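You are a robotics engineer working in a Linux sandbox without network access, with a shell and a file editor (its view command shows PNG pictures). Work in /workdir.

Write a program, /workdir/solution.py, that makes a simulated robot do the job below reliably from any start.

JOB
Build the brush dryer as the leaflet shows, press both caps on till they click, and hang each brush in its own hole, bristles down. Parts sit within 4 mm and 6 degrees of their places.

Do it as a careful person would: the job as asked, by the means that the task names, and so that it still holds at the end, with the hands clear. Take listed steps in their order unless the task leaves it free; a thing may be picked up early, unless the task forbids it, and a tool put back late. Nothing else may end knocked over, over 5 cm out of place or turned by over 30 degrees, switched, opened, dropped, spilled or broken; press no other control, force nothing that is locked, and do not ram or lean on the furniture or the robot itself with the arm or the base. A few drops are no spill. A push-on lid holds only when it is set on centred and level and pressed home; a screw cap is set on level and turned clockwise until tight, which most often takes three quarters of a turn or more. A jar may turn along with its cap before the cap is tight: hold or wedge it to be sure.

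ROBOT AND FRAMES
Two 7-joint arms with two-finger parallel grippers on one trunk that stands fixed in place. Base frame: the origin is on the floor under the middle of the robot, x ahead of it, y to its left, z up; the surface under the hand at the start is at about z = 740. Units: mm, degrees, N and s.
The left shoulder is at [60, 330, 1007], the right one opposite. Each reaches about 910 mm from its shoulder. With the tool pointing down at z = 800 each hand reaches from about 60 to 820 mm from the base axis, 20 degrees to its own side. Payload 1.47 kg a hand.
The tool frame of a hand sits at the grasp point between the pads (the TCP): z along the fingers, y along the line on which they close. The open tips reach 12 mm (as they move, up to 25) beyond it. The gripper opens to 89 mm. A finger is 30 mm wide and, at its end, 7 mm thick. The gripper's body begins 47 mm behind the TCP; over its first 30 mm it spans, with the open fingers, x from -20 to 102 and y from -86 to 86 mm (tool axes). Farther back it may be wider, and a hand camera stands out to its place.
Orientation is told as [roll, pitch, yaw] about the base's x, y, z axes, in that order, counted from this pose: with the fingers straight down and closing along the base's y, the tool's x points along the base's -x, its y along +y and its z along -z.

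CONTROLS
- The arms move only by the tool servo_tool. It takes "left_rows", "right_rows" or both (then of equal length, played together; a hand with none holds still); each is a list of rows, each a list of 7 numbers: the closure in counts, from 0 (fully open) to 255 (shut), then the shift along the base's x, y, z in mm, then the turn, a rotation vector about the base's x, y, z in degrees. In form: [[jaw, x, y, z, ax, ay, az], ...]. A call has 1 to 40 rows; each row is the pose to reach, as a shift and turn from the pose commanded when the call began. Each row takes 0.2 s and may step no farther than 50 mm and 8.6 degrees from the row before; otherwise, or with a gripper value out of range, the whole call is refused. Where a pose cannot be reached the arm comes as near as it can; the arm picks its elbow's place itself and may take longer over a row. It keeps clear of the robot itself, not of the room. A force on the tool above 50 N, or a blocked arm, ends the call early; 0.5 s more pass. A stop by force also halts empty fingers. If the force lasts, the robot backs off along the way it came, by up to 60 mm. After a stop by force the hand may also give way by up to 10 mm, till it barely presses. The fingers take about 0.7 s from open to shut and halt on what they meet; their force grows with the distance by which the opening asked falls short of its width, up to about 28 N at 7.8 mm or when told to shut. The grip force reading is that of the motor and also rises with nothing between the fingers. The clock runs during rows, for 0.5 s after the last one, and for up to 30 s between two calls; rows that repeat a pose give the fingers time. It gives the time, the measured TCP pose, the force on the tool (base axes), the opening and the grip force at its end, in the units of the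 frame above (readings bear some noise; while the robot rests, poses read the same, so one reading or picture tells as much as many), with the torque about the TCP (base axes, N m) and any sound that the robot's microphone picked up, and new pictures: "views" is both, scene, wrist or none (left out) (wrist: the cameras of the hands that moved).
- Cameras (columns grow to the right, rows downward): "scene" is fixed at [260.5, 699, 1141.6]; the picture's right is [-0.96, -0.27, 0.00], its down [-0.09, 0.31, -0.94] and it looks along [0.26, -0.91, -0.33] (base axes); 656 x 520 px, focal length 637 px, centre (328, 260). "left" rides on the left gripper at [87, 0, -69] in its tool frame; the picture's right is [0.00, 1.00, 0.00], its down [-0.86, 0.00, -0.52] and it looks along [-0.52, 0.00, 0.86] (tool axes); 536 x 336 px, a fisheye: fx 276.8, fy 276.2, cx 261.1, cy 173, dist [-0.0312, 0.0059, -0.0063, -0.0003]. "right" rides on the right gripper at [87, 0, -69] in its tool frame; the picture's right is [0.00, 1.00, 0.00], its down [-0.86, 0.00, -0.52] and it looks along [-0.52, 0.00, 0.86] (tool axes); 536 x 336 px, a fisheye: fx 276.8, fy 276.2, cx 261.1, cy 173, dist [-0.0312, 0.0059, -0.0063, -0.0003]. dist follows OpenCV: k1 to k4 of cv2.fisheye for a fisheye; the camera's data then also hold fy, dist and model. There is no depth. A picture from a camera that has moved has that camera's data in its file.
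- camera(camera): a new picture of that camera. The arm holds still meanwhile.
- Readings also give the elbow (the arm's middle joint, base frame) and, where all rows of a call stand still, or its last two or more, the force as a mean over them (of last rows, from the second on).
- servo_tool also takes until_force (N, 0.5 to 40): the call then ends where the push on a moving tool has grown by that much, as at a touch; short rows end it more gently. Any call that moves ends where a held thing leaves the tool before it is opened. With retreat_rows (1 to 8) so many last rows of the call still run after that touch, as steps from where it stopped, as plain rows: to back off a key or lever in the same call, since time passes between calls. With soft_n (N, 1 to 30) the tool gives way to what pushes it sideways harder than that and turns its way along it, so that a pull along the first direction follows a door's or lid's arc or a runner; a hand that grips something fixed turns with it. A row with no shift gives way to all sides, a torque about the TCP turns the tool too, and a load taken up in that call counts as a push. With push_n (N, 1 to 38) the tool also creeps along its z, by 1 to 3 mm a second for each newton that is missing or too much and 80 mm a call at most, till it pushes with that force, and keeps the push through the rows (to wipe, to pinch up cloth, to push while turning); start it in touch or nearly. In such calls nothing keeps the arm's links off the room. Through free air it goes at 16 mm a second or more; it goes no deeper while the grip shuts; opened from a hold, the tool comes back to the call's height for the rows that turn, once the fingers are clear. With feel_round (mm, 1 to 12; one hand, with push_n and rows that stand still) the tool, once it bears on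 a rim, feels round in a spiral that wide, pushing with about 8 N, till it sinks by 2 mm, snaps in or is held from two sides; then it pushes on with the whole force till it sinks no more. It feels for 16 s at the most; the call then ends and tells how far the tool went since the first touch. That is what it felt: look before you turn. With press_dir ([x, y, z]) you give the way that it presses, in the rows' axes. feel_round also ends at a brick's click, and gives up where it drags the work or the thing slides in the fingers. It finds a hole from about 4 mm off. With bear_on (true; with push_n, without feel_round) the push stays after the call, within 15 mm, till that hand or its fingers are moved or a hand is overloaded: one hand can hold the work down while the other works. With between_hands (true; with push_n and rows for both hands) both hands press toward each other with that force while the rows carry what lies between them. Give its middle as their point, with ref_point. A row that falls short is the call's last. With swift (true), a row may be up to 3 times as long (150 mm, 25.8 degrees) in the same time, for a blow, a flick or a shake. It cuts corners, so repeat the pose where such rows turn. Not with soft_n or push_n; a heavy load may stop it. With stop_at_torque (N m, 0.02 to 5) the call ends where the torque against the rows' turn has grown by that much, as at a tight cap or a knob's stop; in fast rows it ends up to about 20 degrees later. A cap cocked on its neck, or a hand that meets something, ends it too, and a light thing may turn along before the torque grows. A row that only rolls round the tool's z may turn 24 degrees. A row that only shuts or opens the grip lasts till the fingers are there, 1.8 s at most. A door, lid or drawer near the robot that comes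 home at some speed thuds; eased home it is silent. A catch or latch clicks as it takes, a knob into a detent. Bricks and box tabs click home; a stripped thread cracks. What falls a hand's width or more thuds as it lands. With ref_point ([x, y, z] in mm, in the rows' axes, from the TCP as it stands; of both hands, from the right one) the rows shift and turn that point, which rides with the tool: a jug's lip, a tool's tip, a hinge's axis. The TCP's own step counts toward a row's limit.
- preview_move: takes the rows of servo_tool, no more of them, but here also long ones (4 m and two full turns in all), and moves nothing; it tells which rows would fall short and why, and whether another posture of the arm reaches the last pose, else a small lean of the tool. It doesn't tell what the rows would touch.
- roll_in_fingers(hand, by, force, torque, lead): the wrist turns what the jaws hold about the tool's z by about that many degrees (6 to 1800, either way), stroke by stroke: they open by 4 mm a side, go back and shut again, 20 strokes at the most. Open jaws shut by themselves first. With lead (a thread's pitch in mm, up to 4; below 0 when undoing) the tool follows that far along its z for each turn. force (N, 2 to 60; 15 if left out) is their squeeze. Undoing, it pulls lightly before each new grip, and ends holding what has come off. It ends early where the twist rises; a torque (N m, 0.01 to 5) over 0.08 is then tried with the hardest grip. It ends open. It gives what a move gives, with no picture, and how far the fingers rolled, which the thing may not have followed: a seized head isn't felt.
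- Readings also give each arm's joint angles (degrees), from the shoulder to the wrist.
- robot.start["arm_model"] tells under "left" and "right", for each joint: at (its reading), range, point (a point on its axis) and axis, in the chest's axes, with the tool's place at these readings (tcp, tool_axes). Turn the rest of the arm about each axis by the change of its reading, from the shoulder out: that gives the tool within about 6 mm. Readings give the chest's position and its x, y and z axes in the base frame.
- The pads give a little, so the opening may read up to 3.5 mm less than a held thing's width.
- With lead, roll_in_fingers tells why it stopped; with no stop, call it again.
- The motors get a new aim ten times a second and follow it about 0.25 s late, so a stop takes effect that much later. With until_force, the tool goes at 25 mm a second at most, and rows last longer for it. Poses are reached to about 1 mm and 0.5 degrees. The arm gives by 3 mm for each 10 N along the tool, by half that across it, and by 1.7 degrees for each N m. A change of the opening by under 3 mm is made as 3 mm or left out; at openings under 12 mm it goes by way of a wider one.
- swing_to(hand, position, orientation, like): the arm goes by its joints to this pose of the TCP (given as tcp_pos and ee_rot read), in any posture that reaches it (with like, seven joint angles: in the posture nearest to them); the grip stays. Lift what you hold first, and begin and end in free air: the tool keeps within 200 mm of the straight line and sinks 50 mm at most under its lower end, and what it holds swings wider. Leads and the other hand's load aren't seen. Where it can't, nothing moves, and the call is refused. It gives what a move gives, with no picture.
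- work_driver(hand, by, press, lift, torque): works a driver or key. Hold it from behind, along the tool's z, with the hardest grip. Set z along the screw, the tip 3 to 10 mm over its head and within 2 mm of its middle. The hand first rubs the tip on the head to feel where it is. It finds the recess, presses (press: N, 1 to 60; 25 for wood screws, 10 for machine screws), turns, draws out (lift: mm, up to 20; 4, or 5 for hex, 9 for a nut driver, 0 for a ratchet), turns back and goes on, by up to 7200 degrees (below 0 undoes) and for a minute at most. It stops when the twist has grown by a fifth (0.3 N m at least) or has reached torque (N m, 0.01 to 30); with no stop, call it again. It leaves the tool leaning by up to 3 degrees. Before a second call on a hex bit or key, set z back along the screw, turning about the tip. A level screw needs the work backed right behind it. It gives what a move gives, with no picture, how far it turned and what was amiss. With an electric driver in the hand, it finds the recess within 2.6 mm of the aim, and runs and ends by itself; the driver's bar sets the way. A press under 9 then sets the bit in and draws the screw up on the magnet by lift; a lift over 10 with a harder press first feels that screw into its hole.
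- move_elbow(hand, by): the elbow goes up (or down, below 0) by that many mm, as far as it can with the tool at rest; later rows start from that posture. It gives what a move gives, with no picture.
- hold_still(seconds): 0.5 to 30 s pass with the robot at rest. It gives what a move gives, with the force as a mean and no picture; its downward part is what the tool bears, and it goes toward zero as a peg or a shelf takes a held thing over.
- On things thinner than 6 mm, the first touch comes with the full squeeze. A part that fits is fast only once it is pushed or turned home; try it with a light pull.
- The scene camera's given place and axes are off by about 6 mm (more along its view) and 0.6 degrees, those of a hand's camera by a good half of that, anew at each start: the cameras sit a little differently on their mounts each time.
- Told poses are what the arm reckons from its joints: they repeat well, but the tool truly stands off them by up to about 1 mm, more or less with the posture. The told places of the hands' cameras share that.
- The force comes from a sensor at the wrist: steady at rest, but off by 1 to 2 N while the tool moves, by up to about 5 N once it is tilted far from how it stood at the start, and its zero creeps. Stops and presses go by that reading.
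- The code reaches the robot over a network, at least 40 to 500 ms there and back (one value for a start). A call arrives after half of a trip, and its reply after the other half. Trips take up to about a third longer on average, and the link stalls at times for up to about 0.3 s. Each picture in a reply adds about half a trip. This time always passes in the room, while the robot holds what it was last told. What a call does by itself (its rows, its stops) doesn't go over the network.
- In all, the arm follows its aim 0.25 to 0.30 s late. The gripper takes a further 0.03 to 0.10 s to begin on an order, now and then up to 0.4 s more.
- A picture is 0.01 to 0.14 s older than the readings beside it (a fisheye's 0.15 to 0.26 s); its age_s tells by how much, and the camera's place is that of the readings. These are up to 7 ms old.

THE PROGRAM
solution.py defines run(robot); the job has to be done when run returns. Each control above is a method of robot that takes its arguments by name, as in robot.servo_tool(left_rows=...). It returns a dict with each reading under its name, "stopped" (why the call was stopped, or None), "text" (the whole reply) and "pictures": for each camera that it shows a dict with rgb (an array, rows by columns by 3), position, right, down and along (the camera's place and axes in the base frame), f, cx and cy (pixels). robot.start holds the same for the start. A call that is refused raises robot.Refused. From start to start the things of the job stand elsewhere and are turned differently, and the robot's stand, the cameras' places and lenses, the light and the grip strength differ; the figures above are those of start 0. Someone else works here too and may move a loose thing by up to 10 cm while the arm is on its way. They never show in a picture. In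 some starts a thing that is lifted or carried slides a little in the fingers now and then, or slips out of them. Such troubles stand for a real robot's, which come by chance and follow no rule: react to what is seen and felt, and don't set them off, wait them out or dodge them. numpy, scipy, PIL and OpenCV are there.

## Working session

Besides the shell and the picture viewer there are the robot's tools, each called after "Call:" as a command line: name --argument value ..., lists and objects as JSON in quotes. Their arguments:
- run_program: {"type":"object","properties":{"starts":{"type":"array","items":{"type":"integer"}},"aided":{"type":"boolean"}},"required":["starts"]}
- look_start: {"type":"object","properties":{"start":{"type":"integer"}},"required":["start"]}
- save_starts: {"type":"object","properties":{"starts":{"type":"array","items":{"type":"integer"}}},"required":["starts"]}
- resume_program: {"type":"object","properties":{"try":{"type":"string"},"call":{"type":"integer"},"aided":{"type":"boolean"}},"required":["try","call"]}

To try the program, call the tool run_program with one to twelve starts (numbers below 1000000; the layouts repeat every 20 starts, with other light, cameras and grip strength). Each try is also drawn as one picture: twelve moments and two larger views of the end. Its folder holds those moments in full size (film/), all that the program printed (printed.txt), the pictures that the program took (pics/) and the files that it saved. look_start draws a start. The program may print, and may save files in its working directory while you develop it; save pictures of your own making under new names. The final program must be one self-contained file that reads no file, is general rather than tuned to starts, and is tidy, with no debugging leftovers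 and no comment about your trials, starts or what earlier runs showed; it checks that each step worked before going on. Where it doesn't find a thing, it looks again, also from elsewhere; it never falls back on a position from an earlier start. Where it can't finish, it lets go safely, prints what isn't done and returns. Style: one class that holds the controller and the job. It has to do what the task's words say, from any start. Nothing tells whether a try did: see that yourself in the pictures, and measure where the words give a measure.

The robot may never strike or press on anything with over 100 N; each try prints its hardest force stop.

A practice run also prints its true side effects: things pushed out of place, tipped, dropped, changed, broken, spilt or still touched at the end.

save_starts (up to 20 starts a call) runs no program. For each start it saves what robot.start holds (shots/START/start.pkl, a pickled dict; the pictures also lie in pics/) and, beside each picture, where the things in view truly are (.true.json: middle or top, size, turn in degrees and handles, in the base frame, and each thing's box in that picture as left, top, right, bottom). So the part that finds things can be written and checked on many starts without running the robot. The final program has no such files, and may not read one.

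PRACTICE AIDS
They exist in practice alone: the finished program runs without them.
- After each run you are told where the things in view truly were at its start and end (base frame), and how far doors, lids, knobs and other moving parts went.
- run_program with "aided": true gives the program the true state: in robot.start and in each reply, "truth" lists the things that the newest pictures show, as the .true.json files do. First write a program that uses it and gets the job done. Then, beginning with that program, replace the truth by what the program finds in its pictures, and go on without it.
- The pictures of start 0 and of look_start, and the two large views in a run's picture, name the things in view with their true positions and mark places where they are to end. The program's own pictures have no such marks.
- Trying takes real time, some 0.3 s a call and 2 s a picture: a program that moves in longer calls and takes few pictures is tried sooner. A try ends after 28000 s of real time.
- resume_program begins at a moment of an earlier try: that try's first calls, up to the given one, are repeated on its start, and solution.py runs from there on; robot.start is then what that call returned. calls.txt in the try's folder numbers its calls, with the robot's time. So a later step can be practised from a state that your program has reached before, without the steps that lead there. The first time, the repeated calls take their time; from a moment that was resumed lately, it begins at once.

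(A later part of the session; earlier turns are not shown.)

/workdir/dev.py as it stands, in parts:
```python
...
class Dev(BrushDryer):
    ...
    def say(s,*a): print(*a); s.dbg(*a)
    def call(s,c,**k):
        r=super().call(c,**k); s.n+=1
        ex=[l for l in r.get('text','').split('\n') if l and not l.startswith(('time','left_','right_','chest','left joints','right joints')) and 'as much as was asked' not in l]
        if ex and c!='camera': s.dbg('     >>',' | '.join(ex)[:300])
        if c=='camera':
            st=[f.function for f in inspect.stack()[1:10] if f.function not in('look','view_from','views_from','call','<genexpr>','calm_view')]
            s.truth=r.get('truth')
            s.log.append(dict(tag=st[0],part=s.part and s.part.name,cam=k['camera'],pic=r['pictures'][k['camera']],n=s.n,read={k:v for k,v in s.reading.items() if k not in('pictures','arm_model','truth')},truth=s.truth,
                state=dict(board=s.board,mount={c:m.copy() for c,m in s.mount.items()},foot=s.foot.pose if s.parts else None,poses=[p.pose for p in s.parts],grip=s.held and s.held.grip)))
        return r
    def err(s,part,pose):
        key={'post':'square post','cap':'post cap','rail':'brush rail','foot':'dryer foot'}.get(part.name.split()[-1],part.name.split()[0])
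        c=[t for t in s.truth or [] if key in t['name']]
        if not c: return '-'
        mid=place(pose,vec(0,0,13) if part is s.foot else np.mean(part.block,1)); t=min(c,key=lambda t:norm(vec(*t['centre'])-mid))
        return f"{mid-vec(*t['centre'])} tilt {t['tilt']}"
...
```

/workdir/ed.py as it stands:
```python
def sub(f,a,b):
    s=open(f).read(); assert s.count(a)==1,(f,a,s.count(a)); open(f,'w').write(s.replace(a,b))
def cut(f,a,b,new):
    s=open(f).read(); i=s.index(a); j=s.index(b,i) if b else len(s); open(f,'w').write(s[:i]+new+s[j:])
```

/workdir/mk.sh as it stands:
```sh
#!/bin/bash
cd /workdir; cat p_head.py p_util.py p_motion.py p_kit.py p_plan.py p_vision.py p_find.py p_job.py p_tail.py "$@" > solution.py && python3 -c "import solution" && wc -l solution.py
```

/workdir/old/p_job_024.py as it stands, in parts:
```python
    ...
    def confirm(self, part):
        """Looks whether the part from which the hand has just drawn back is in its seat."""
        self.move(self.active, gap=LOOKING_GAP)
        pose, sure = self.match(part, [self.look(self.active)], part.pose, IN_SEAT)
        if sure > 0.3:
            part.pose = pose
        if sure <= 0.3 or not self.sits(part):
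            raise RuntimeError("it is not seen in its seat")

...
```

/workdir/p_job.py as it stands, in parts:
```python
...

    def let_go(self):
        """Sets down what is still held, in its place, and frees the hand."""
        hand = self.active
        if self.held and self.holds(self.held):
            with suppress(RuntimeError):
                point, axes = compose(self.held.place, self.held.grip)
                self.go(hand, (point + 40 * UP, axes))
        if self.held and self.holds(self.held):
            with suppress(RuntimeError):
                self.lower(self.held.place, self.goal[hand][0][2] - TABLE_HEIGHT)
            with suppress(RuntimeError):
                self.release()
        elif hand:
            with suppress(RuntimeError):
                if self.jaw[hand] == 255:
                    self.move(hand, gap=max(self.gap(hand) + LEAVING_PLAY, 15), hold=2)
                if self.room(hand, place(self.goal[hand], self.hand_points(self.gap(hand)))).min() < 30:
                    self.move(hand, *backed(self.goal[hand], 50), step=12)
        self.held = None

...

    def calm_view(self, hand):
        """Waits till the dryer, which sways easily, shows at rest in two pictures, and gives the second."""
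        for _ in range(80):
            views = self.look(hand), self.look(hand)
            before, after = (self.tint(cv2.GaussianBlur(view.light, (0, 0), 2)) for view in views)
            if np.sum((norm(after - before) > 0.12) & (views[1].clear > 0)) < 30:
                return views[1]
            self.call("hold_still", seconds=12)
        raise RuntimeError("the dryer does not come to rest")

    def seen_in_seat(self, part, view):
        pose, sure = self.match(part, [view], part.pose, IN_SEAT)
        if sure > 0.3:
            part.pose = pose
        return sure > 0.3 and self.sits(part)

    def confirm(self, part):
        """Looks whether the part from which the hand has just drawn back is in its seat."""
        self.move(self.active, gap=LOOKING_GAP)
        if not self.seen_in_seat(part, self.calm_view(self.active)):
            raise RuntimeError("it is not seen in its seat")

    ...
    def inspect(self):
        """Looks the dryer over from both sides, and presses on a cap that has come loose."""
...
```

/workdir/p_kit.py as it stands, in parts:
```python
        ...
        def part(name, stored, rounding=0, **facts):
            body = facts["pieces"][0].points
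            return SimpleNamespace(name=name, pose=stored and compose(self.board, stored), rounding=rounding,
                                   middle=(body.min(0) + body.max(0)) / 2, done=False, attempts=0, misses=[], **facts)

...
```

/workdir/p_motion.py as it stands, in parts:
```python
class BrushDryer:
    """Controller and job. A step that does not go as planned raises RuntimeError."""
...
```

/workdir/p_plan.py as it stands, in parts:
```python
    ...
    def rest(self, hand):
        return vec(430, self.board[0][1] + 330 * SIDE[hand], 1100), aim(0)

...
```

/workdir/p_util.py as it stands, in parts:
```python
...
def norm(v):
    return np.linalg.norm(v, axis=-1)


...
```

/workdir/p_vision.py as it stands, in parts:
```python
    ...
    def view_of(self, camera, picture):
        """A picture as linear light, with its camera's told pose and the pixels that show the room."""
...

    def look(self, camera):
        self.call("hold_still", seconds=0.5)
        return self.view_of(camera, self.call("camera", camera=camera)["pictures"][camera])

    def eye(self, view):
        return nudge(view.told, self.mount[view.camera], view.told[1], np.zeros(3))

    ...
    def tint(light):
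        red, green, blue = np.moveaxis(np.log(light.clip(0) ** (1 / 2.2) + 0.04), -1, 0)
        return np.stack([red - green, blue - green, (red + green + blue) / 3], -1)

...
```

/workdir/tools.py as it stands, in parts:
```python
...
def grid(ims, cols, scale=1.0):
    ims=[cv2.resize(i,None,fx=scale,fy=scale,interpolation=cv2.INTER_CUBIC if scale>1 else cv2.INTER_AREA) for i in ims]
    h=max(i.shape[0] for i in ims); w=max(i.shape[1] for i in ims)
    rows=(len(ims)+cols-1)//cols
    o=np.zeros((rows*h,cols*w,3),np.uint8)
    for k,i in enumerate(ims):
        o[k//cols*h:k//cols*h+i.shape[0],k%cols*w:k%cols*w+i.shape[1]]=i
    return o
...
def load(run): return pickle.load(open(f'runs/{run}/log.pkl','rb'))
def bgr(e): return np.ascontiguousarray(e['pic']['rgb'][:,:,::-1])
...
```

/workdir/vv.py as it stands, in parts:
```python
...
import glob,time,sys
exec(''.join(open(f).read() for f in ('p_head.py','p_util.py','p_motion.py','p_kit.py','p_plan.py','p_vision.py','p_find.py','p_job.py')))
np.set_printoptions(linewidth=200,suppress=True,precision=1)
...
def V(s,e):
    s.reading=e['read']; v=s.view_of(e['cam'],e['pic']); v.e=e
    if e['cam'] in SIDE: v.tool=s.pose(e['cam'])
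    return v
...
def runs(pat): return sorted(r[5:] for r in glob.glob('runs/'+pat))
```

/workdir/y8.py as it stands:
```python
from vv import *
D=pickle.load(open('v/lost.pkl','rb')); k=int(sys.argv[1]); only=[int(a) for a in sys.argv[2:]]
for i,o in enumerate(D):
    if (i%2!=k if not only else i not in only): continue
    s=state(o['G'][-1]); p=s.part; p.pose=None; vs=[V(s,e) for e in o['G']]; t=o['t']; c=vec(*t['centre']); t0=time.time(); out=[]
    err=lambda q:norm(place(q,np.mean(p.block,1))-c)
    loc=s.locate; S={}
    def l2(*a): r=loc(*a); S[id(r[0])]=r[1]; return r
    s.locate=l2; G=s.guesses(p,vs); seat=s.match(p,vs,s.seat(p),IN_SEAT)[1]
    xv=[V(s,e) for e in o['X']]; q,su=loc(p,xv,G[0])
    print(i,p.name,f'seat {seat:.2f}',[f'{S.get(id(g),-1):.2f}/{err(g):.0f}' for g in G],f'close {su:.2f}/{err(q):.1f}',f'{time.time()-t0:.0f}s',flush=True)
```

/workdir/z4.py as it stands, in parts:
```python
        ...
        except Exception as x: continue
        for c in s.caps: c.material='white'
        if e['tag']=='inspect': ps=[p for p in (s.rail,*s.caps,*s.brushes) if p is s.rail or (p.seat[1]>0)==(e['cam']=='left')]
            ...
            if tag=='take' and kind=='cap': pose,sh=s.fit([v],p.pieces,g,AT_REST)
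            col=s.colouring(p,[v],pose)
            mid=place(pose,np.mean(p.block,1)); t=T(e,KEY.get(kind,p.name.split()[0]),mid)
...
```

```bash
cd /workdir && sed -i 's/G=s.guesses(p,vs);/G=list(s.guesses(p,vs));/' y8.py && sed -i "s/            col=s.colouring(p,\[v\],pose)/            col=0/; s/        for c in s.caps: c.material='white'//; /if tag=='take' and kind=='cap'/d" z4.py && (python3 y8.py 0 > v/y8a.txt 2>&1 & python3 y8.py 1 > v/y8b.txt 2>&1; wait); sort -n v/y8a.txt v/y8b.txt | cut -c1-110; python3 z4.py | cut -c1-80
```

```text
0 rail seat 0.00 ['0.96/0', '0.96/0', '0.63/6'] close 0.95/0.2 21s
1 right post seat 0.81 ['-1.00/1', '0.82/1', '0.35/162', '0.12/65'] close 0.89/0.7 14s
2 left post seat 0.88 ['-1.00/1', '0.89/1', '0.29/349', '0.10/289'] close 0.90/0.8 16s
3 right post seat 0.83 ['-1.00/1', '0.84/1', '0.29/160', '0.08/75'] close 0.86/0.6 12s
4 left post seat 0.00 ['0.80/1', '0.06/273', '0.06/272'] close 0.82/0.8 15s
5 right post seat 0.01 ['0.77/2', '0.15/71', '0.12/71'] close 0.85/1.4 16s
6 rail seat 0.01 ['0.95/1', '0.94/1', '0.92/1'] close 0.99/0.2 21s
7 rail seat 0.00 ['0.96/0', '0.96/0', '0.29/24'] close 0.99/0.4 21s
8 right post seat 0.01 ['0.77/2', '0.29/133', '0.07/154'] close 0.76/0.7 13s
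9 left post seat 0.85 ['-1.00/1', '0.67/2', '0.09/289', '0.09/289'] close 0.85/0.8 15s
10 rail seat 0.89 ['-1.00/0', '0.89/0', '0.29/14', '0.19/54'] close 0.89/0.7 23s
11 left post seat 0.00 ['0.80/1', '0.08/289', '0.07/279'] close 0.77/1.2 15s
12 left post seat 0.00 ['0.84/2', '0.07/289', '0.07/285'] close 0.70/2.0 19s
13 right post seat 0.03 ['0.82/1', '0.07/107', '0.07/114'] close 0.91/1.0 20s
14 left post seat 0.86 ['-1.00/1', '0.87/1', '0.34/343', '0.12/291'] close 0.88/0.7 13s
15 left post seat 0.00 ['0.75/2', '0.37/277', '0.11/261'] close 0.68/0.8 18s
16 rail seat 0.90 ['-1.00/0', '0.49/68', '0.29/14', '0.17/56'] close 0.89/0.1 21s
17 black brush seat 0.00 ['0.39/10', '0.20/14', '0.07/81'] close 0.49/4.7 13s
18 red brush seat 0.00 ['0.80/2', '0.79/1', '0.12/60'] close 0.84/0.6 11s
19 purple brush seat 0.00 ['0.75/1', '0.75/0', '0.74/1'] close 0.84/0.8 10s
20 yellow brush seat 0.00 ['0.84/2', '0.83/2', '0.83/1'] close 0.92/1.2 11s
21 black brush seat 0.59 ['-1.00/1', '0.28/31', '0.12/165', '0.11/192'] close 0.51/27.9 9s
22 red brush seat 0.00 ['0.77/1', '0.76/1', '0.75/1'] close 0.86/0.6 12s
23 yellow brush seat 0.00 ['0.83/1', '0.83/1', '0.83/1'] close 0.95/0.5 10s
24 pink brush seat 0.79 ['-1.00/2', '0.63/3', '0.21/81', '0.16/91'] close 0.85/1.7 10s
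25 black brush seat 0.00 ['0.59/1', '0.34/40', '0.16/94'] close 0.63/0.9 10s
26 teal brush seat 0.00 ['0.76/1', '0.20/46', '0.12/78'] close 0.74/1.9 7s
27 red brush seat 0.00 ['0.48/60', '0.41/60', '0.04/28'] close 0.70/0.5 10s
28 purple brush seat 0.00 ['0.78/1', '0.76/2', '0.04/71'] close 0.78/1.9 10s
29 yellow brush seat 0.00 ['0.78/1', '0.77/1', '0.76/1'] close 0.93/0.6 9s
30 pink brush seat 0.74 ['-1.00/0', '0.55/3', '0.21/65', '0.14/73'] close 0.88/0.7 7s
31 purple brush seat 0.00 ['0.87/2', '0.86/2', '0.63/67'] close 0.90/0.5 12s
32 teal brush seat 0.00 ['0.43/64', '0.13/24', '0.04/65'] close 0.67/0.7 8s
33 red brush seat 0.00 ['0.78/1', '0.78/1', '0.75/2'] close 0.87/1.1 11s
34 pink brush seat 0.01 ['0.56/4', '0.19/41', '0.05/403'] close 0.87/1.3 9s
35 black brush seat 0.57 ['-1.00/1', '0.39/8', '0.33/180', '0.10/182'] close 0.76/1.8 10s
36 teal brush seat 0.46 ['-1.00/1', '0.27/24', '0.14/80', '0.08/90'] close 0.62/1.0 11s
37 red brush seat 0.00 ['0.43/1', '0.10/68', '0.09/20'] close 0.65/2.0 9s
38 pink brush seat 0.03 ['0.64/1', '0.23/45', '0.04/403'] close 0.86/0.7 10s
39 pink brush seat 0.00 ['0.65/2', '0.54/9', '0.51/72'] close 0.93/1.1 11s
40 teal brush seat 0.00 ['0.70/1', '0.70/1', '0.69/1'] close 0.84/0.6 9s
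41 red brush seat 0.00 ['0.53/13', '0.50/60', '0.09/63'] close 0.82/1.2 10s
42 purple brush seat 0.00 ['0.79/2', '0.78/2', '0.77/3'] close 0.90/1.3 9s
43 pink brush seat 0.00 ['0.77/1', '0.66/8', '0.58/69'] close 0.88/0.4 10s
44 teal brush seat 0.00 ['0.73/1', '0.73/1', '0.07/73'] close 0.79/0.4 10s
45 red brush seat 0.00 ['0.57/0', '0.56/0', '0.55/14'] close 0.82/0.3 12s
46 purple brush seat 0.00 ['0.88/2', '0.87/1', '0.77/4'] close 0.83/1.5 12s
47 black brush seat 0.00 ['0.74/1', '0.73/1', '0.07/246'] close 0.78/1.1 11s
48 teal brush seat 0.00 ['0.82/2', '0.82/1', '0.78/1'] close 0.85/1.4 10s
49 red brush seat 0.00 ['0.73/1', '0.72/1', '0.72/2'] close 0.87/0.4 12s
50 purple brush seat 0.00 ['0.82/2', '0.82/2', '0.82/2'] close 0.92/1.8 10s
51 black brush seat 0.00 ['0.69/1', '0.56/18', '0.18/77'] close 0.67/3.3 10s
52 teal brush seat 0.00 ['0.73/3', '0.58/66', '0.06/63'] close 0.84/0.4 11s
53 red brush seat 0.00 ['0.55/2', '0.13/17', '0.12/76'] close 0.74/1.0 10s
54 purple brush seat 0.00 ['0.85/2', '0.84/1', '0.84/2'] close 0.95/0.9 12s
55 yellow brush seat 0.00 ['0.83/1', '0.83/1', '0.83/1'] close 0.94/0.7 13s
56 black brush seat 0.00 ['0.67/2', '0.56/17', '0.15/84'] close 0.66/3.1 10s
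57 red brush seat 0.00 ['0.56/1', '0.53/1', '0.42/8'] close 0.87/1.3 10s
('confirm', 'brush', False) 3 share [81.  81.1 82.  87.4 88. ] col [0. 0. 0. 0. 
('confirm', 'brush', True) 231 share [36. 78. 85. 90. 94.] col [0. 0. 0. 0. 0.]
('confirm', 'cap', True) 200 share [ 46.   48.9  97.  100.  100. ] col [0. 0. 0.
('confirm', 'post', True) 104 share [71. 76. 84. 90. 92.] col [0. 0. 0. 0. 0.]
('confirm', 'rail', True) 52 share [95. 95. 97. 99. 99.] col [0. 0. 0. 0. 0.]
('inspect', 'brush', False) 6 share [ 0.   0.   2.5 70.2 76. ] col [0. 0. 0. 0. 
('inspect', 'brush', True) 161 share [ 48.  67.  83.  95. 100.] col [0. 0. 0. 0.
('inspect', 'cap', True) 56 share [  0.  94. 100. 100. 100.] col [0. 0. 0. 0. 0.
('inspect', 'rail', True) 56 share [18.  23.8 37.5 81.  88. ] col [0. 0. 0. 0. 0
('measure_base', 'brush', False) 186 share [0. 0. 0. 0. 2.] col [0. 0. 0. 0. 0.]
('measure_base', 'cap', False) 61 share [ 1.  1.  3. 10. 19.] col [0. 0. 0. 0. 0
('measure_base', 'post', False) 52 share [0.  0.  0.5 1.  2. ] col [0. 0. 0. 0. 
('measure_base', 'rail', False) 26 share [0. 0. 0. 1. 1.] col [0. 0. 0. 0. 0.]
('take', 'brush', False) 3 share [ 3.   3.5  8.   9.8 10. ] col [0. 0. 0. 0. 0.]
('take', 'brush', True) 195 share [ 57.  65.  88.  95. 100.] col [0. 0. 0. 0. 0.
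('take', 'cap', True) 60 share [ 73.  78.  94. 100. 100.] col [0. 0. 0. 0. 0.]
('take', 'post', True) 52 share [79. 84. 88. 94. 95.] col [0. 0. 0. 0. 0.]
('take', 'rail', True) 26 share [ 98.  98.  99. 100. 100.] col [0. 0. 0. 0. 0.]
```

```bash
cd /workdir && cat > e2.py <<'E'
from ed import *
cut('p_vision.py','    def look(','    def eye(','''    def snapshot(self, camera, pause):
        self.call("hold_still", seconds=pause)
        return self.view_of(camera, self.call("camera", camera=camera)["pictures"][camera])

    def look(self, camera):
        """A picture of things at rest. The dryer sways easily, so this waits till two pictures agree."""
        for pause in (0.5, *[12] * 25):
            views = self.snapshot(camera, pause), self.snapshot(camera, 0.5)
            before, after = (self.tint(cv2.GaussianBlur(view.light, (0, 0), 2)) for view in views)
            if np.sum((norm(after - before) > 0.12) & (views[1].clear > 0)) < 30:
                break
        return views[1]

''')
cut('p_job.py','    def calm_view(','    def seen_in_seat(','')
sub('p_job.py','self.calm_view(self.active)','self.look(self.active)')
cut('dev.py',"        if c=='camera':\n","    def err(",'''        if c=='camera': s.truth=r.get('truth'); s.pic=r['pictures'][k['camera']]; s.shots=getattr(s,'shots',0)+1
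        return r
    def look(s,cam):
        t=s.reading['time']; n=getattr(s,'shots',0); r=super().look(cam)
        st=[f.function for f in inspect.stack()[1:10] if f.function not in('look','view_from','views_from','call','<genexpr>','<listcomp>')]
        if s.shots>n+2: s.say('RATTLE',st[0],s.part and s.part.name,round(s.reading['time']-t))
        s.log.append(dict(tag=st[0],part=s.part and s.part.name,cam=cam,pic=s.pic,n=s.n,read={k:v for k,v in s.reading.items() if k not in('pictures','arm_model','truth')},truth=s.truth,
            state=dict(board=s.board,mount={c:m.copy() for c,m in s.mount.items()},foot=s.foot.pose if s.parts else None,poses=[p.pose for p in s.parts],grip=s.held and s.held.grip)))
        return r
''')
cut('dev.py','    def calm_view(','    def let_go(','')
E
python3 e2.py; ./mk.sh; grep -n "purple" runs/033_start143/full.txt | cut -c1-200 | head -20; cat > z7.py <<'E'
from vv import *
L=load('033_start143')
E=[e for e in L if e['tag']=='examine' and e['part']=='purple brush'][-3:]
cv2.imwrite('v/a.png',grid([bgr(e) for e in E],3,.9))
E
python3 z7.py
```

```text
1116 solution.py
97:[589 873.8] ===== purple brush
98:[589 873.8] plan purple brush ('left', 11, array([-16. ,   0. ,  43.4]), array([ 1., -0., -0.]), array([-0., -0., -1.]), array([ 1. ,  0.1, -0. ]))
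99:[599 888.3] base purple brush left 0.49 moved [-0.1 -0.9  0. ] err [-0.3 -0.6  0.3] tilt 0 rel [54.4  0.2 90.3] [ 0.3 -0.  -0.1]
100:[604 896.2] match purple brush 0.88 moved [ 0.4 -1.1 -0. ] err [ 0.6 -0.9 -0. ] tilt 90 in seat 
103:[613 912.7] ===== purple brush
105:[672 997.0] examine purple brush True [0.82] (array([  3.4, 102.6,   7.9]), array([-0.,  1., -0.]), '[ 0.2 -0.1  0.7] tilt 90')
107:[672 997.0] plan purple brush None
108:[672 997.0] LAY DOWN purple brush
109:[672 997.0] plan purple brush None
111:[673 1021.2] ===== purple brush
112:[689 1042.4] examine purple brush True [0.85] (array([  3.6, 102.3,   7.9]), array([-0.,  1., -0.]), '[ 0.5 -0.4  0.8] tilt 90')
113:[689 1042.4] plan purple brush None
114:[689 1042.4] LAY DOWN purple brush
115:[689 1042.4] plan purple brush None
117:[690 1066.7] ===== purple brush
118:[705 1086.7] examine purple brush True [0.82] (array([  3.5, 102.5,   7.7]), array([-0.,  1., -0.]), '[ 0.4 -0.2  0.5] tilt 90')
119:[705 1086.7] plan purple brush None
120:[705 1086.7] LAY DOWN purple brush
121:[705 1086.7] plan purple brush None
130:[739 1159.8] ===== purple brush
```

View /workdir/v/a.png

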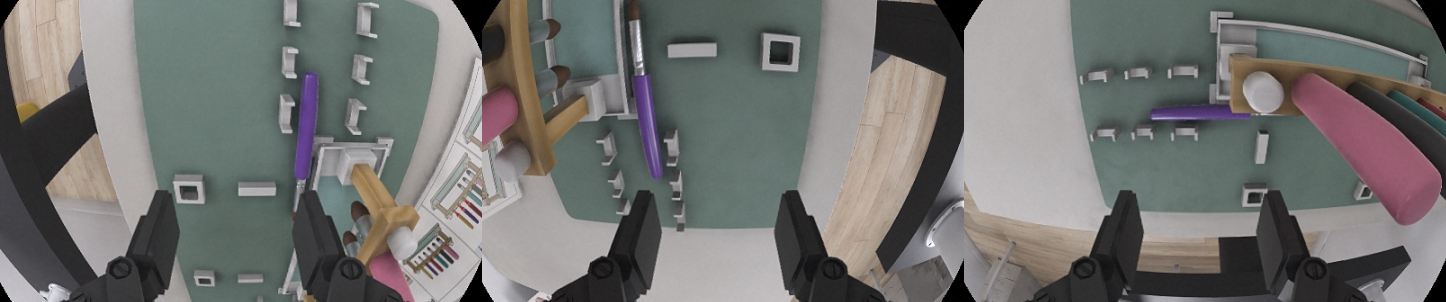

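```bash
cd /workdir && (cat x3.py; echo "SEED=2; LIMIT=1; CHANCE=dict(post=.3,rail=.4,cap=.9); NOBRUSH=True") > xa.py; ./mk.sh dev.py xa.py
```

```text
1213 solution.py
```

Call:
run_program --starts '[162,169,178,160,163,164,165,167]' --aided true

```text
start 162: the program ran to its end; ended at 899 s after 624 calls; force stops 0; side effects: none; picture: runs/034_start162/film.png
truly, at the start (base frame, mm): brush rail middle [530.0, 45.0, 765.0], turned -90.0 degrees; square post middle [464.0, 130.0, 802.0], turned -90.0 degrees; square post middle [464.0, -40.0, 802.0], turned -90.0 degrees; pink blush brush middle [550.0, -162.0, 769.0], turned -90.0 degrees; black buffing brush middle [553.0, 296.0, 768.0], turned -90.0 degrees; teal contour brush middle [552.0, 212.0, 767.0], turned -90.0 degrees; red concealer brush middle [555.0, -204.0, 766.0], turned -90.0 degrees; purple blending brush middle [554.0, 254.0, 765.0], turned -90.0 degrees; yellow liner brush middle [558.0, -120.0, 764.0], turned -90.0 degrees; post cap middle [404.0, -124.0, 749.0], turned -84.0 degrees; post cap middle [409.0, 243.0, 749.0], turned 92.0 degrees; green work board middle [568.0, 45.0, 756.0], turned -90.0 degrees; dryer foot middle [623.0, 45.0, 761.0], turned -90.0 degrees
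truly, at the end (base frame, mm): brush rail middle [623.0, 45.0, 845.0], turned -90.0 degrees; square post middle [623.0, 163.0, 808.0], turned -90.0 degrees; square post middle [622.0, -73.0, 808.0], turned -90.0 degrees; pink blush brush middle [550.0, -162.0, 769.0], turned -90.0 degrees; black buffing brush middle [553.0, 296.0, 768.0], turned -90.0 degrees; teal contour brush middle [552.0, 211.0, 767.0], turned -90.0 degrees; red concealer brush middle [555.0, -204.0, 766.0], turned -90.0 degrees; purple blending brush middle [554.0, 253.0, 765.0], turned -91.0 degrees; yellow liner brush middle [558.0, -120.0, 764.0], turned -90.0 degrees; post cap middle [404.0, -124.0, 749.0], turned -84.0 degrees; post cap middle [510.0, 226.0, 757.0], turned -23.0 degrees
left post: DROP from [ 56. 118.  46.]
RATTLE survey left post 16
  lies [(array([ 37., 133.,  74.]), -93.0, 27)] found
rail: DROP from [-39.  -0.  90.]
  lies [(array([-38.,  -0.,  17.]), -89.0, 0)] found
left cap: DROP from [-87. 170. 112.]
  lies [(array([-58., 181.,   9.]), -23.0, 177)] found
LAY DOWN left cap
left cap: no hand can take it as it lies
LAY DOWN left cap
left cap: no hand can take it as it lies
LAY DOWN left cap
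left cap: no hand can take it as it lies
LAY DOWN left cap
left cap: no hand can take it as it lies
LAY DOWN left cap
left cap: no hand can take it as it lies
LAY DOWN left cap
left cap: no hand can take it as it lies
LAY DOWN left cap
left cap: no hand can take it as it lies
Not done: left cap, right cap, pink brush, black brush, teal brush, red brush, purple brush, yellow brush
t 899.0 calls 624 pecks {}

start 169: the program ran to its end; ended at 1128 s after 767 calls; force stops 0; side effects: none; picture: runs/034_start169/film.png
truly, at the start (base frame, mm): brush rail middle [530.0, 45.0, 765.0], turned -90.0 degrees; square post middle [464.0, 130.0, 802.0], turned -90.0 degrees; square post middle [464.0, -40.0, 802.0], turned -90.0 degrees; pink blush brush middle [550.0, -162.0, 769.0], turned -90.0 degrees; black buffing brush middle [553.0, 296.0, 768.0], turned -90.0 degrees; teal contour brush middle [552.0, 212.0, 767.0], turned -90.0 degrees; red concealer brush middle [555.0, -204.0, 766.0], turned -90.0 degrees; purple blending brush middle [554.0, 254.0, 765.0], turned -90.0 degrees; yellow liner brush middle [558.0, -120.0, 764.0], turned -90.0 degrees; post cap middle [410.0, 265.0, 749.0], turned -89.0 degrees; post cap middle [447.0, -97.0, 756.0], turned 75.0 degrees; green work board middle [568.0, 45.0, 756.0], turned -90.0 degrees; dryer foot middle [623.0, 45.0, 761.0], turned -90.0 degrees
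truly, at the end (base frame, mm): brush rail middle [623.0, 45.0, 845.0], turned -90.0 degrees; square post middle [623.0, 163.0, 809.0], turned -180.0 degrees; square post middle [623.0, -73.0, 809.0], turned -90.0 degrees; pink blush brush middle [550.0, -162.0, 769.0], turned -90.0 degrees; black buffing brush middle [553.0, 296.0, 768.0], turned -90.0 degrees; teal contour brush middle [552.0, 212.0, 767.0], turned -90.0 degrees; red concealer brush middle [555.0, -204.0, 766.0], turned -90.0 degrees; purple blending brush middle [554.0, 254.0, 765.0], turned -90.0 degrees; yellow liner brush middle [558.0, -120.0, 764.0], turned -90.0 degrees; post cap middle [623.0, 163.0, 861.0], turned 39.0 degrees; post cap middle [623.0, -72.0, 861.0], turned 77.0 degrees
left post: DROP from [ 55. 118.  46.]
RATTLE examine left post 32
  lies [(array([-11., 186.,  35.]), -34.0, 85)] found
RATTLE take left post 18
rail: DROP from [ 54.   0. 135.]
RATTLE survey rail 18
  lies [(array([54., -0., 97.]), -90.0, 0)] found
left cap: DROP from [-109.  200.   93.]
  lies [(array([-113.,  185.,    8.]), -70.0, 180)] found
LAY DOWN left cap
right cap: DROP from [-121. -143.   40.]
  lies [(array([-121., -142.,    8.]), 78.0, 0)] found
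Not done: pink brush, black brush, teal brush, red brush, purple brush, yellow brush
t 1127.8 calls 767 pecks {'left cap': 2}

start 178: the program ran to its end; ended at 766 s after 571 calls; force stops 0; side effects: none; picture: runs/034_start178/film.png
truly, at the start (base frame, mm): brush rail middle [430.0, -5.0, 765.0], turned -90.0 degrees; square post middle [364.0, 80.0, 802.0], turned -90.0 degrees; square post middle [364.0, -90.0, 802.0], turned -90.0 degrees; pink blush brush middle [450.0, -212.0, 769.0], turned -90.0 degrees; black buffing brush middle [453.0, 246.0, 768.0], turned -90.0 degrees; teal contour brush middle [452.0, 162.0, 767.0], turned -90.0 degrees; red concealer brush middle [455.0, -254.0, 766.0], turned -90.0 degrees; purple blending brush middle [454.0, 204.0, 765.0], turned -90.0 degrees; yellow liner brush middle [458.0, -170.0, 764.0], turned -90.0 degrees; post cap middle [335.0, 213.0, 756.0], turned 120.0 degrees; post cap middle [313.0, -207.0, 749.0], turned -90.0 degrees; green work board middle [468.0, -5.0, 756.0], turned -90.0 degrees; dryer foot middle [523.0, -5.0, 761.0], turned -90.0 degrees; dryer leaflet middle [741.0, 26.0, 873.0], turned -85.0 degrees
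truly, at the end (base frame, mm): brush rail middle [523.0, -5.0, 845.0], turned -90.0 degrees; square post middle [523.0, 113.0, 809.0], turned -90.0 degrees; square post middle [523.0, -123.0, 808.0], turned -90.0 degrees; pink blush brush middle [450.0, -212.0, 769.0], turned -90.0 degrees; black buffing brush middle [453.0, 246.0, 768.0], turned -90.0 degrees; teal contour brush middle [452.0, 162.0, 767.0], turned -90.0 degrees; red concealer brush middle [455.0, -254.0, 766.0], turned -90.0 degrees; purple blending brush middle [454.0, 204.0, 765.0], turned -90.0 degrees; yellow liner brush middle [458.0, -170.0, 764.0], turned -90.0 degrees; post cap middle [523.0, 113.0, 861.0], turned 126.0 degrees; post cap middle [523.0, -122.0, 861.0], turned 69.0 degrees
rail: DROP from [ 57.   1. 135.]
  lies [(array([54.,  3., 97.]), -90.0, 0)] found
left cap: DROP from [ 54. 121. 135.]
  lies [(array([ 54., 121., 114.]), 126.0, 0)] found
right cap: DROP from [-119. -193.   71.]
RATTLE survey right cap 17
  lies [(array([-135., -201.,   10.]), -135.0, 90)] found
Not done: pink brush, black brush, teal brush, red brush, purple brush, yellow brush
t 765.8 calls 571 pecks {}

start 160: the program ran to its end; ended at 960 s after 767 calls; force stops 0; side effects: none; picture: runs/034_start160/film.png
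truly, at the start (base frame, mm): brush rail middle [480.0, -55.0, 765.0], turned -90.0 degrees; square post middle [414.0, 30.0, 802.0], turned -90.0 degrees; square post middle [414.0, -140.0, 802.0], turned -90.0 degrees; pink blush brush middle [500.0, -262.0, 769.0], turned -90.0 degrees; black buffing brush middle [503.0, 196.0, 768.0], turned -90.0 degrees; teal contour brush middle [502.0, 112.0, 767.0], turned -90.0 degrees; red concealer brush middle [505.0, -304.0, 766.0], turned -90.0 degrees; purple blending brush middle [504.0, 154.0, 765.0], turned -90.0 degrees; yellow liner brush middle [508.0, -220.0, 764.0], turned -90.0 degrees; post cap middle [395.0, 151.0, 756.0], turned 178.0 degrees; post cap middle [421.0, -187.0, 756.0], turned -95.0 degrees; green work board middle [518.0, -55.0, 756.0], turned -90.0 degrees; dryer foot middle [573.0, -55.0, 761.0], turned -90.0 degrees; dryer leaflet middle [823.0, -38.0, 873.0], turned -93.0 degrees
truly, at the end (base frame, mm): brush rail middle [573.0, -55.0, 845.0], turned -90.0 degrees; square post middle [572.0, 63.0, 809.0], turned -90.0 degrees; square post middle [572.0, -173.0, 809.0], turned -90.0 degrees; pink blush brush middle [505.0, -263.0, 769.0], turned -90.0 degrees; black buffing brush middle [503.0, 196.0, 768.0], turned -90.0 degrees; teal contour brush middle [502.0, 112.0, 767.0], turned -90.0 degrees; red concealer brush middle [504.0, -304.0, 766.0], turned -90.0 degrees; purple blending brush middle [504.0, 154.0, 765.0], turned -90.0 degrees; yellow liner brush middle [507.0, -220.0, 764.0], turned -90.0 degrees; post cap middle [572.0, 63.0, 861.0], turned 177.0 degrees; post cap middle [572.0, -173.0, 861.0], turned -77.0 degrees
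RATTLE take right post 16
right post: DROP from [ -25. -101.   59.]
  lies [(array([ -29., -165.,   35.]), -93.0, 87)] found
right post: it does not go in
RATTLE take right post 16
left cap: DROP from [-123.  206.   41.]
RATTLE survey left cap 30
RATTLE survey left cap 16
  lies [(array([-123.,  206.,    8.]), 179.0, 0)] found
right cap: DROP from [  56. -119.  135.]
RATTLE survey right cap 16
RATTLE examine right cap 16
  lies [(array([  54., -118.,  114.]), -76.0, 0)] found
Not done: pink brush, black brush, teal brush, red brush, purple brush, yellow brush
t 960.4 calls 767 pecks {'right post': 23}

start 163: the program ran to its end; ended at 662 s after 473 calls; force stops 0; side effects: none; picture: runs/034_start163/film.png
truly, at the start (base frame, mm): brush rail middle [530.0, -5.0, 765.0], turned -90.0 degrees; square post middle [464.0, 80.0, 802.0], turned -90.0 degrees; square post middle [464.0, -90.0, 802.0], turned -90.0 degrees; pink blush brush middle [550.0, -212.0, 769.0], turned -90.0 degrees; black buffing brush middle [553.0, 246.0, 768.0], turned -90.0 degrees; teal contour brush middle [552.0, 162.0, 767.0], turned -90.0 degrees; red concealer brush middle [555.0, -254.0, 766.0], turned -90.0 degrees; purple blending brush middle [554.0, 204.0, 765.0], turned -90.0 degrees; yellow liner brush middle [558.0, -170.0, 764.0], turned -90.0 degrees; post cap middle [549.0, 318.0, 749.0], turned -1.0 degrees; post cap middle [528.0, -311.0, 749.0], turned -175.0 degrees; green work board middle [568.0, -5.0, 756.0], turned -90.0 degrees; dryer foot middle [623.0, -5.0, 761.0], turned -90.0 degrees
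truly, at the end (base frame, mm): brush rail middle [622.0, -4.0, 845.0], turned -90.0 degrees; square post middle [622.0, 113.0, 808.0], turned -90.0 degrees; square post middle [623.0, -122.0, 809.0], turned -90.0 degrees; pink blush brush middle [550.0, -212.0, 769.0], turned -90.0 degrees; black buffing brush middle [553.0, 246.0, 768.0], turned -90.0 degrees; teal contour brush middle [552.0, 162.0, 767.0], turned -90.0 degrees; red concealer brush middle [555.0, -254.0, 766.0], turned -90.0 degrees; purple blending brush middle [554.0, 204.0, 765.0], turned -90.0 degrees; yellow liner brush middle [558.0, -170.0, 764.0], turned -90.0 degrees; post cap middle [622.0, 113.0, 861.0], turned 5.0 degrees; post cap middle [623.0, -122.0, 861.0], turned -169.0 degrees
left cap: DROP from [ 54. 119. 136.]
RATTLE survey left cap 17
  lies [(array([ 55., 118., 114.]), 5.0, 0)] found
RATTLE examine right cap 17
right cap: DROP from [  55. -119.  135.]
  lies [(array([  55., -117.,  114.]), -169.0, 0)] found
Not done: pink brush, black brush, teal brush, red brush, purple brush, yellow brush
t 661.9 calls 473 pecks {}

start 164: the program ran to its end; ended at 763 s after 572 calls; force stops 0; side effects: none; picture: runs/034_start164/film.png
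truly, at the start (base frame, mm): brush rail middle [430.0, -55.0, 765.0], turned -90.0 degrees; square post middle [364.0, 30.0, 802.0], turned -90.0 degrees; square post middle [364.0, -140.0, 802.0], turned -90.0 degrees; pink blush brush middle [450.0, -262.0, 769.0], turned -90.0 degrees; black buffing brush middle [453.0, 196.0, 768.0], turned -90.0 degrees; teal contour brush middle [452.0, 112.0, 767.0], turned -90.0 degrees; red concealer brush middle [455.0, -304.0, 766.0], turned -90.0 degrees; purple blending brush middle [454.0, 154.0, 765.0], turned -90.0 degrees; yellow liner brush middle [458.0, -220.0, 764.0], turned -90.0 degrees; post cap middle [345.0, -92.0, 756.0], turned 93.0 degrees; post cap middle [304.0, -14.0, 749.0], turned -116.0 degrees; dryer foot middle [523.0, -55.0, 761.0], turned -90.0 degrees; green work board middle [468.0, -55.0, 756.0], turned -90.0 degrees; dryer leaflet middle [774.0, -14.0, 873.0], turned -96.0 degrees
truly, at the end (base frame, mm): brush rail middle [523.0, -54.0, 845.0], turned -90.0 degrees; square post middle [523.0, 63.0, 809.0], turned -90.0 degrees; square post middle [524.0, -172.0, 809.0], turned -90.0 degrees; pink blush brush middle [450.0, -263.0, 769.0], turned -90.0 degrees; black buffing brush middle [453.0, 196.0, 768.0], turned -90.0 degrees; teal contour brush middle [452.0, 112.0, 767.0], turned -90.0 degrees; red concealer brush middle [455.0, -304.0, 766.0], turned -90.0 degrees; purple blending brush middle [454.0, 154.0, 765.0], turned -90.0 degrees; yellow liner brush middle [458.0, -220.0, 764.0], turned -90.0 degrees; post cap middle [524.0, -172.0, 861.0], turned 91.0 degrees; post cap middle [523.0, 63.0, 861.0], turned -114.0 degrees
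RATTLE survey None 17
right post: DROP from [ -23. -102.   43.]
  lies [(array([ -27., -169.,   35.]), -90.0, 87)] found
RATTLE take right post 17
left cap: DROP from [ 55. 118. 136.]
  lies [(array([ 55., 118., 114.]), -114.0, 0)] found
right cap: DROP from [  56. -118.  135.]
  lies [(array([  55., -117.,  114.]), 91.0, 0)] found
Not done: pink brush, black brush, teal brush, red brush, purple brush, yellow brush
t 763.4 calls 572 pecks {}

start 165: the program ran to its end; ended at 652 s after 497 calls; force stops 0; side effects: none; picture: runs/034_start165/film.png
truly, at the start (base frame, mm): brush rail middle [580.0, -105.0, 765.0], turned -90.0 degrees; square post middle [514.0, -20.0, 802.0], turned -90.0 degrees; square post middle [514.0, -190.0, 802.0], turned -90.0 degrees; pink blush brush middle [600.0, -312.0, 769.0], turned -90.0 degrees; black buffing brush middle [603.0, 146.0, 768.0], turned -90.0 degrees; teal contour brush middle [602.0, 62.0, 767.0], turned -90.0 degrees; red concealer brush middle [605.0, -354.0, 766.0], turned -90.0 degrees; purple blending brush middle [604.0, 104.0, 765.0], turned -90.0 degrees; yellow liner brush middle [608.0, -270.0, 764.0], turned -90.0 degrees; post cap middle [453.0, -253.0, 749.0], turned -105.0 degrees; post cap middle [482.0, 66.0, 756.0], turned 40.0 degrees; green work board middle [618.0, -105.0, 756.0], turned -90.0 degrees
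truly, at the end (base frame, mm): brush rail middle [673.0, -104.0, 845.0], turned -90.0 degrees; square post middle [673.0, 13.0, 808.0], turned -90.0 degrees; square post middle [673.0, -222.0, 808.0], turned -90.0 degrees; pink blush brush middle [600.0, -312.0, 769.0], turned -90.0 degrees; black buffing brush middle [603.0, 146.0, 768.0], turned -90.0 degrees; teal contour brush middle [602.0, 62.0, 767.0], turned -90.0 degrees; red concealer brush middle [605.0, -354.0, 766.0], turned -90.0 degrees; purple blending brush middle [604.0, 104.0, 765.0], turned -90.0 degrees; yellow liner brush middle [608.0, -270.0, 764.0], turned -90.0 degrees; post cap middle [673.0, -222.0, 861.0], turned -103.0 degrees; post cap middle [673.0, 13.0, 861.0], turned 39.0 degrees
RATTLE survey None 16
RATTLE take left post 16
left cap: DROP from [ 54. 118. 136.]
  lies [(array([ 54., 118., 114.]), 39.0, 0)] found
right cap: DROP from [  55. -118.  135.]
RATTLE survey right cap 16
  lies [(array([  52., -118.,  114.]), -103.0, 0)] found
Not done: pink brush, black brush, teal brush, red brush, purple brush, yellow brush
t 651.7 calls 497 pecks {}

start 167: the program ran to its end; ended at 619 s after 470 calls; force stops 0; side effects: none; picture: runs/034_start167/film.png
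truly, at the start (base frame, mm): brush rail middle [380.0, 95.0, 765.0], turned -90.0 degrees; square post middle [314.0, 180.0, 802.0], turned -90.0 degrees; square post middle [314.0, 10.0, 802.0], turned -90.0 degrees; pink blush brush middle [400.0, -112.0, 769.0], turned -90.0 degrees; black buffing brush middle [403.0, 346.0, 768.0], turned -90.0 degrees; teal contour brush middle [402.0, 262.0, 767.0], turned -90.0 degrees; red concealer brush middle [405.0, -154.0, 766.0], turned -90.0 degrees; purple blending brush middle [404.0, 304.0, 765.0], turned -90.0 degrees; yellow liner brush middle [408.0, -70.0, 764.0], turned -90.0 degrees; post cap middle [262.0, 110.0, 749.0], turned 108.0 degrees; post cap middle [252.0, 43.0, 749.0], turned 129.0 degrees; dryer foot middle [473.0, 95.0, 761.0], turned -90.0 degrees; green work board middle [418.0, 95.0, 756.0], turned -90.0 degrees; dryer leaflet middle [726.0, 48.0, 873.0], turned -94.0 degrees
truly, at the end (base frame, mm): brush rail middle [473.0, 95.0, 845.0], turned -90.0 degrees; square post middle [473.0, 213.0, 808.0], turned -90.0 degrees; square post middle [473.0, -23.0, 809.0], turned -90.0 degrees; pink blush brush middle [400.0, -112.0, 769.0], turned -90.0 degrees; black buffing brush middle [403.0, 346.0, 768.0], turned -90.0 degrees; teal contour brush middle [402.0, 262.0, 767.0], turned -90.0 degrees; red concealer brush middle [405.0, -154.0, 766.0], turned -90.0 degrees; purple blending brush middle [404.0, 304.0, 765.0], turned -90.0 degrees; yellow liner brush middle [408.0, -70.0, 764.0], turned -90.0 degrees; post cap middle [473.0, 213.0, 861.0], turned 103.0 degrees; post cap middle [473.0, -22.0, 861.0], turned 122.0 degrees
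left cap: DROP from [ 54. 118. 135.]
  lies [(array([ 54., 118., 114.]), 103.0, 0)] found
right cap: DROP from [  55. -118.  135.]
RATTLE survey right cap 17
RATTLE survey right cap 16
  lies [(array([  54., -118.,  114.]), 123.0, 0)] found
Not done: pink brush, black brush, teal brush, red brush, purple brush, yellow brush
t 618.9 calls 470 pecks {}
```

```bash
cd /workdir && grep -n -A60 "DROP from \[ -25" runs/034_start160/full.txt | cut -c1-190 | grep -v "^.*RATTLE" | awk 'NR<14 || NR>30' | head -48
```

```text
14:[129 151.3] TROUBLE RuntimeError: DROP from [ -25. -101.   59.]
15-[129 151.3] ===== right post
16-[191 214.1] board True 0.89 [518.1 -54.9 748. ] [ 0.  0. -0.] {'left': array([ 2.6,  1.2,  4.2, -0. , -0. , -0.2]), 'right': array([ 0.7,  0.9,  4.1, -0.3,  0.1,  0.1]), 'scene': array([0
17-[209 245.7] examine right post False [0.25, 0.38] False
18-[226 266.2] examine right post True [0.42, 0.68] (array([ -30.8, -194.6,   35.8]), array([ 0.1,  1. , -0.1]), '[ 1.3 24.9 -2.1] tilt 87')
19-[226 266.2]   lies [(array([ -29., -165.,   35.]), -93.0, 87)] found
20-[226 266.2] plan right post ('right', 11, array([-21.9,   0. ,  83.9]), array([ 0.7, -0. , -0.7]), array([-0. , -0.7, -0.7]), array([ 0. , -0.7, -0.7]))
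21-[231 273.2] base right post right 0.86 moved [-0.2  0.2 -0. ] err [-0.4  0.3  0. ] tilt 0 rel [54.5  0.2  0. ] [-0.   0.   0.1]
22-[237 279.9] match right post 0.7 moved [ 0.   0.5 -0. ] err [ 1.  25.4 -2.1] tilt 87 in seat 
23-[249 296.5] grip right post 0.23 slid [0. 0. 0.] turn [0. 0. 0.] err [-6.6  1.2 25.5] tilt 171
24-[251 299.2] lower 25.1 F [1.7, 0.0, 0.4] off goal [5.1 0.7 0. ]
25-[254 302.1] lower 25.3 F [2.7, -0.6, -0.6] off goal [6.2 0.4 0. ]
26-[257 305.0] lower 25.4 F [3.1, -0.1, -0.6] off goal [5.9 0.9 0. ]
44-[314 356.7] lower 27.1 F [1.7, -0.1, 0.8] off goal [4.7 0.6 0. ]
45-[317 359.5] lower 26.5 F [0.5, -0.3, 1.0] off goal [4.7 0.8 0. ]
46-[320 362.4] lower 27.3 F [1.7, 0.0, 0.6] off goal [4.6 0.2 0. ]
47-[325 365.5] grip right post 0.3 slid [-2.2  1.1  6.2] turn [-0.7 -1.1  0.9] err [-3.5 -0.6 25. ] tilt 170
48-[327 367.9] lower 23.5 F [0.7, 0.3, 0.7] off goal [ 4.3  0.6 -0. ]
49-[328 368.7] TROUBLE RuntimeError: it does not go in
50-[334 381.7] lower -10.7 F [-1.4, -0.4, 2.0] off goal [-0.1 -1.  -0. ]
51-[336 384.9] ===== right post
52-[356 408.5] examine right post True [0.69, 0.69] (array([ -25.2, -112.3,   32.7]), array([-0.1, -1. ,  0. ]), '[ 0.1  0.4 -0.2] tilt 89')
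53-[356 408.5] plan right post ('right', 11, array([-21.9,   0. ,  83.9]), array([ 0.7, -0. , -0.7]), array([ 0.1,  0.7, -0.7]), array([ 0. , -0.7, -0.7]))
54-[361 415.4] base right post right 0.87 moved [-0.8 -0.3 -0. ] err [-0.2  0.   0. ] tilt 0 rel [53.7 -0.1  0. ] [-0.   0.  -0.1]
56-[371 436.3] match right post 0.76 moved [ 0.4 -0.2 -0.1] err [ 0.4  0.3 -0.3] tilt 89 in seat 
57-[385 452.9] grip right post 0.83 slid [ 0.3  0.2 -0.4] turn [ 0.1 -0.  -0. ] err [0.3 0.3 0.5] tilt 0
58-[387 457.0] lower -0.1 F [-0.6, -0.4, 0.5] off goal [ 0.4 -0.  -0. ]
59-[394 464.5] match right post 0.79 moved [-0.3 -0.7 -1.1] err [-0.  -0.4 -0.6] tilt 0 in seat [ 0.  -0.7 -1.2]
60-[394 464.5] ===== rail
61-[394 464.5] plan rail ('right', 11, array([ 0.,  0., 20.]), array([ 0.,  0., -1.]), array([ 0.,  0., -1.]), array([-0., -0., -1.]))
62-[400 470.9] base rail right 0.86 moved [ 0.3 -0.1 -0. ] err [ 0.1 -0.   0. ] tilt 0 rel [54.1 -0.2  0. ] [-0.  0.  0.]
63-[405 476.0] match rail 0.98 moved [1.  0.4 0. ] err [0.  0.5 0. ] tilt 0 in seat 
64-[415 487.9] grip rail 0.77 slid [-0.2  0.2 -0. ] turn [-0.   0.   0.1] err [-0.3  0.2  0.4] tilt 0
65-[417 492.6] lower 0.3 F [0.1, 0.0, -0.1] off goal [ 0.3  0.  -0. ]
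66-[424 499.1] match rail 0.97 moved [0.  0.  0.4] err [-0.5  0.1  0.7] tilt 0 in seat [0.4 0.1 0.7]
67-[424 499.1] ===== left cap
68-[444 523.3] examine left cap True [0.73] (array([-123.1,  206.1,    0.1]), array([-0.,  0.,  1.]), '[-0.1  0.3  0.6] tilt 0')
69-[444 523.3] plan left cap ('left', 11, array([ 0.,  0., 29.]), array([ 0.,  0., -1.]), array([ 0., -0., -1.]), array([ 0.,  0., -1.]))
70-[450 537.1] base left cap left 0.85 moved [ 0.1 -0.4 -0. ] err [-0.4 -0.4  0.7] tilt 0 rel [54.5 -0.5 90.7] [ 0.2 -0.1 -0.2]
71-[456 542.2] match left cap 1.0 moved [-0.1 -0.2 -0. ] err [-0.1  0.   0.5] tilt 0 in seat 
72-[461 551.1] TROUBLE RuntimeError: DROP from [-123.  206.   41.]
73-[462 552.7] ===== left cap
```

```bash
cd /workdir && cat > z8.py <<'E'
from vv import *
import os
s=BrushDryer.__new__(BrushDryer)
for run in runs('034_*'):
    L=load(run); out=[]; big=[]
    for e in L:
        s=state(e) if e['state']['foot'] else s
        n=e['n']; cam=e['cam']
        f=sorted(glob.glob(f'runs/{run}/pics/*_{cam}.png'))
        a=[x for x in f if int(os.path.basename(x)[:-len(cam)-5]) in (n-2,n-8+2)]
        if not a: continue
        v=V(s,e); e2=dict(e); e2['pic']=dict(e['pic']); e2['pic']['rgb']=cv2.imread(a[-1])[:,:,::-1].copy(); w=V(s,e2)
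        b,c=(s.tint(cv2.GaussianBlur(x.light,(0,0),2)) for x in (w,v)); d=norm(b-c)[v.clear>0]
        out.append(((d>.12).sum(),np.percentile(d,99.97)))
    o=np.array(out); print(run,len(o),np.percentile(o[:,0],(50,90,100)),100*np.percentile(o[:,1],(50,90,100)))
E
ls runs/034_start160/pics | head -8; python3 z8.py
```

```text
000_left.json
000_left.png
000_right.json
000_right.png
000_scene.json
000_scene.png
013_left.json
013_left.png
034_start160 25 [124830. 131566. 133972.] [148.4 168.1 169.8]
034_start162 26 [117221.5 131683.  136491. ] [145.6 157.2 196.9]
034_start163 10 [118534.5 122071.6 128116. ] [147.4 155.1 162.1]
034_start164 19 [120088. 133896. 139206.] [149.5 163.8 175.2]
034_start165 16 [123919.5 129406.5 129823. ] [149.6 158.6 175.9]
034_start167 18 [123155.  132392.8 138676. ] [152.2 159.2 179.4]
034_start169 15 [120000.  127611.2 132031. ] [148.1 163.1 188.2]
034_start178 14 [127520.5 134139.9 137735. ] [150.1 168.9 171.9]
```

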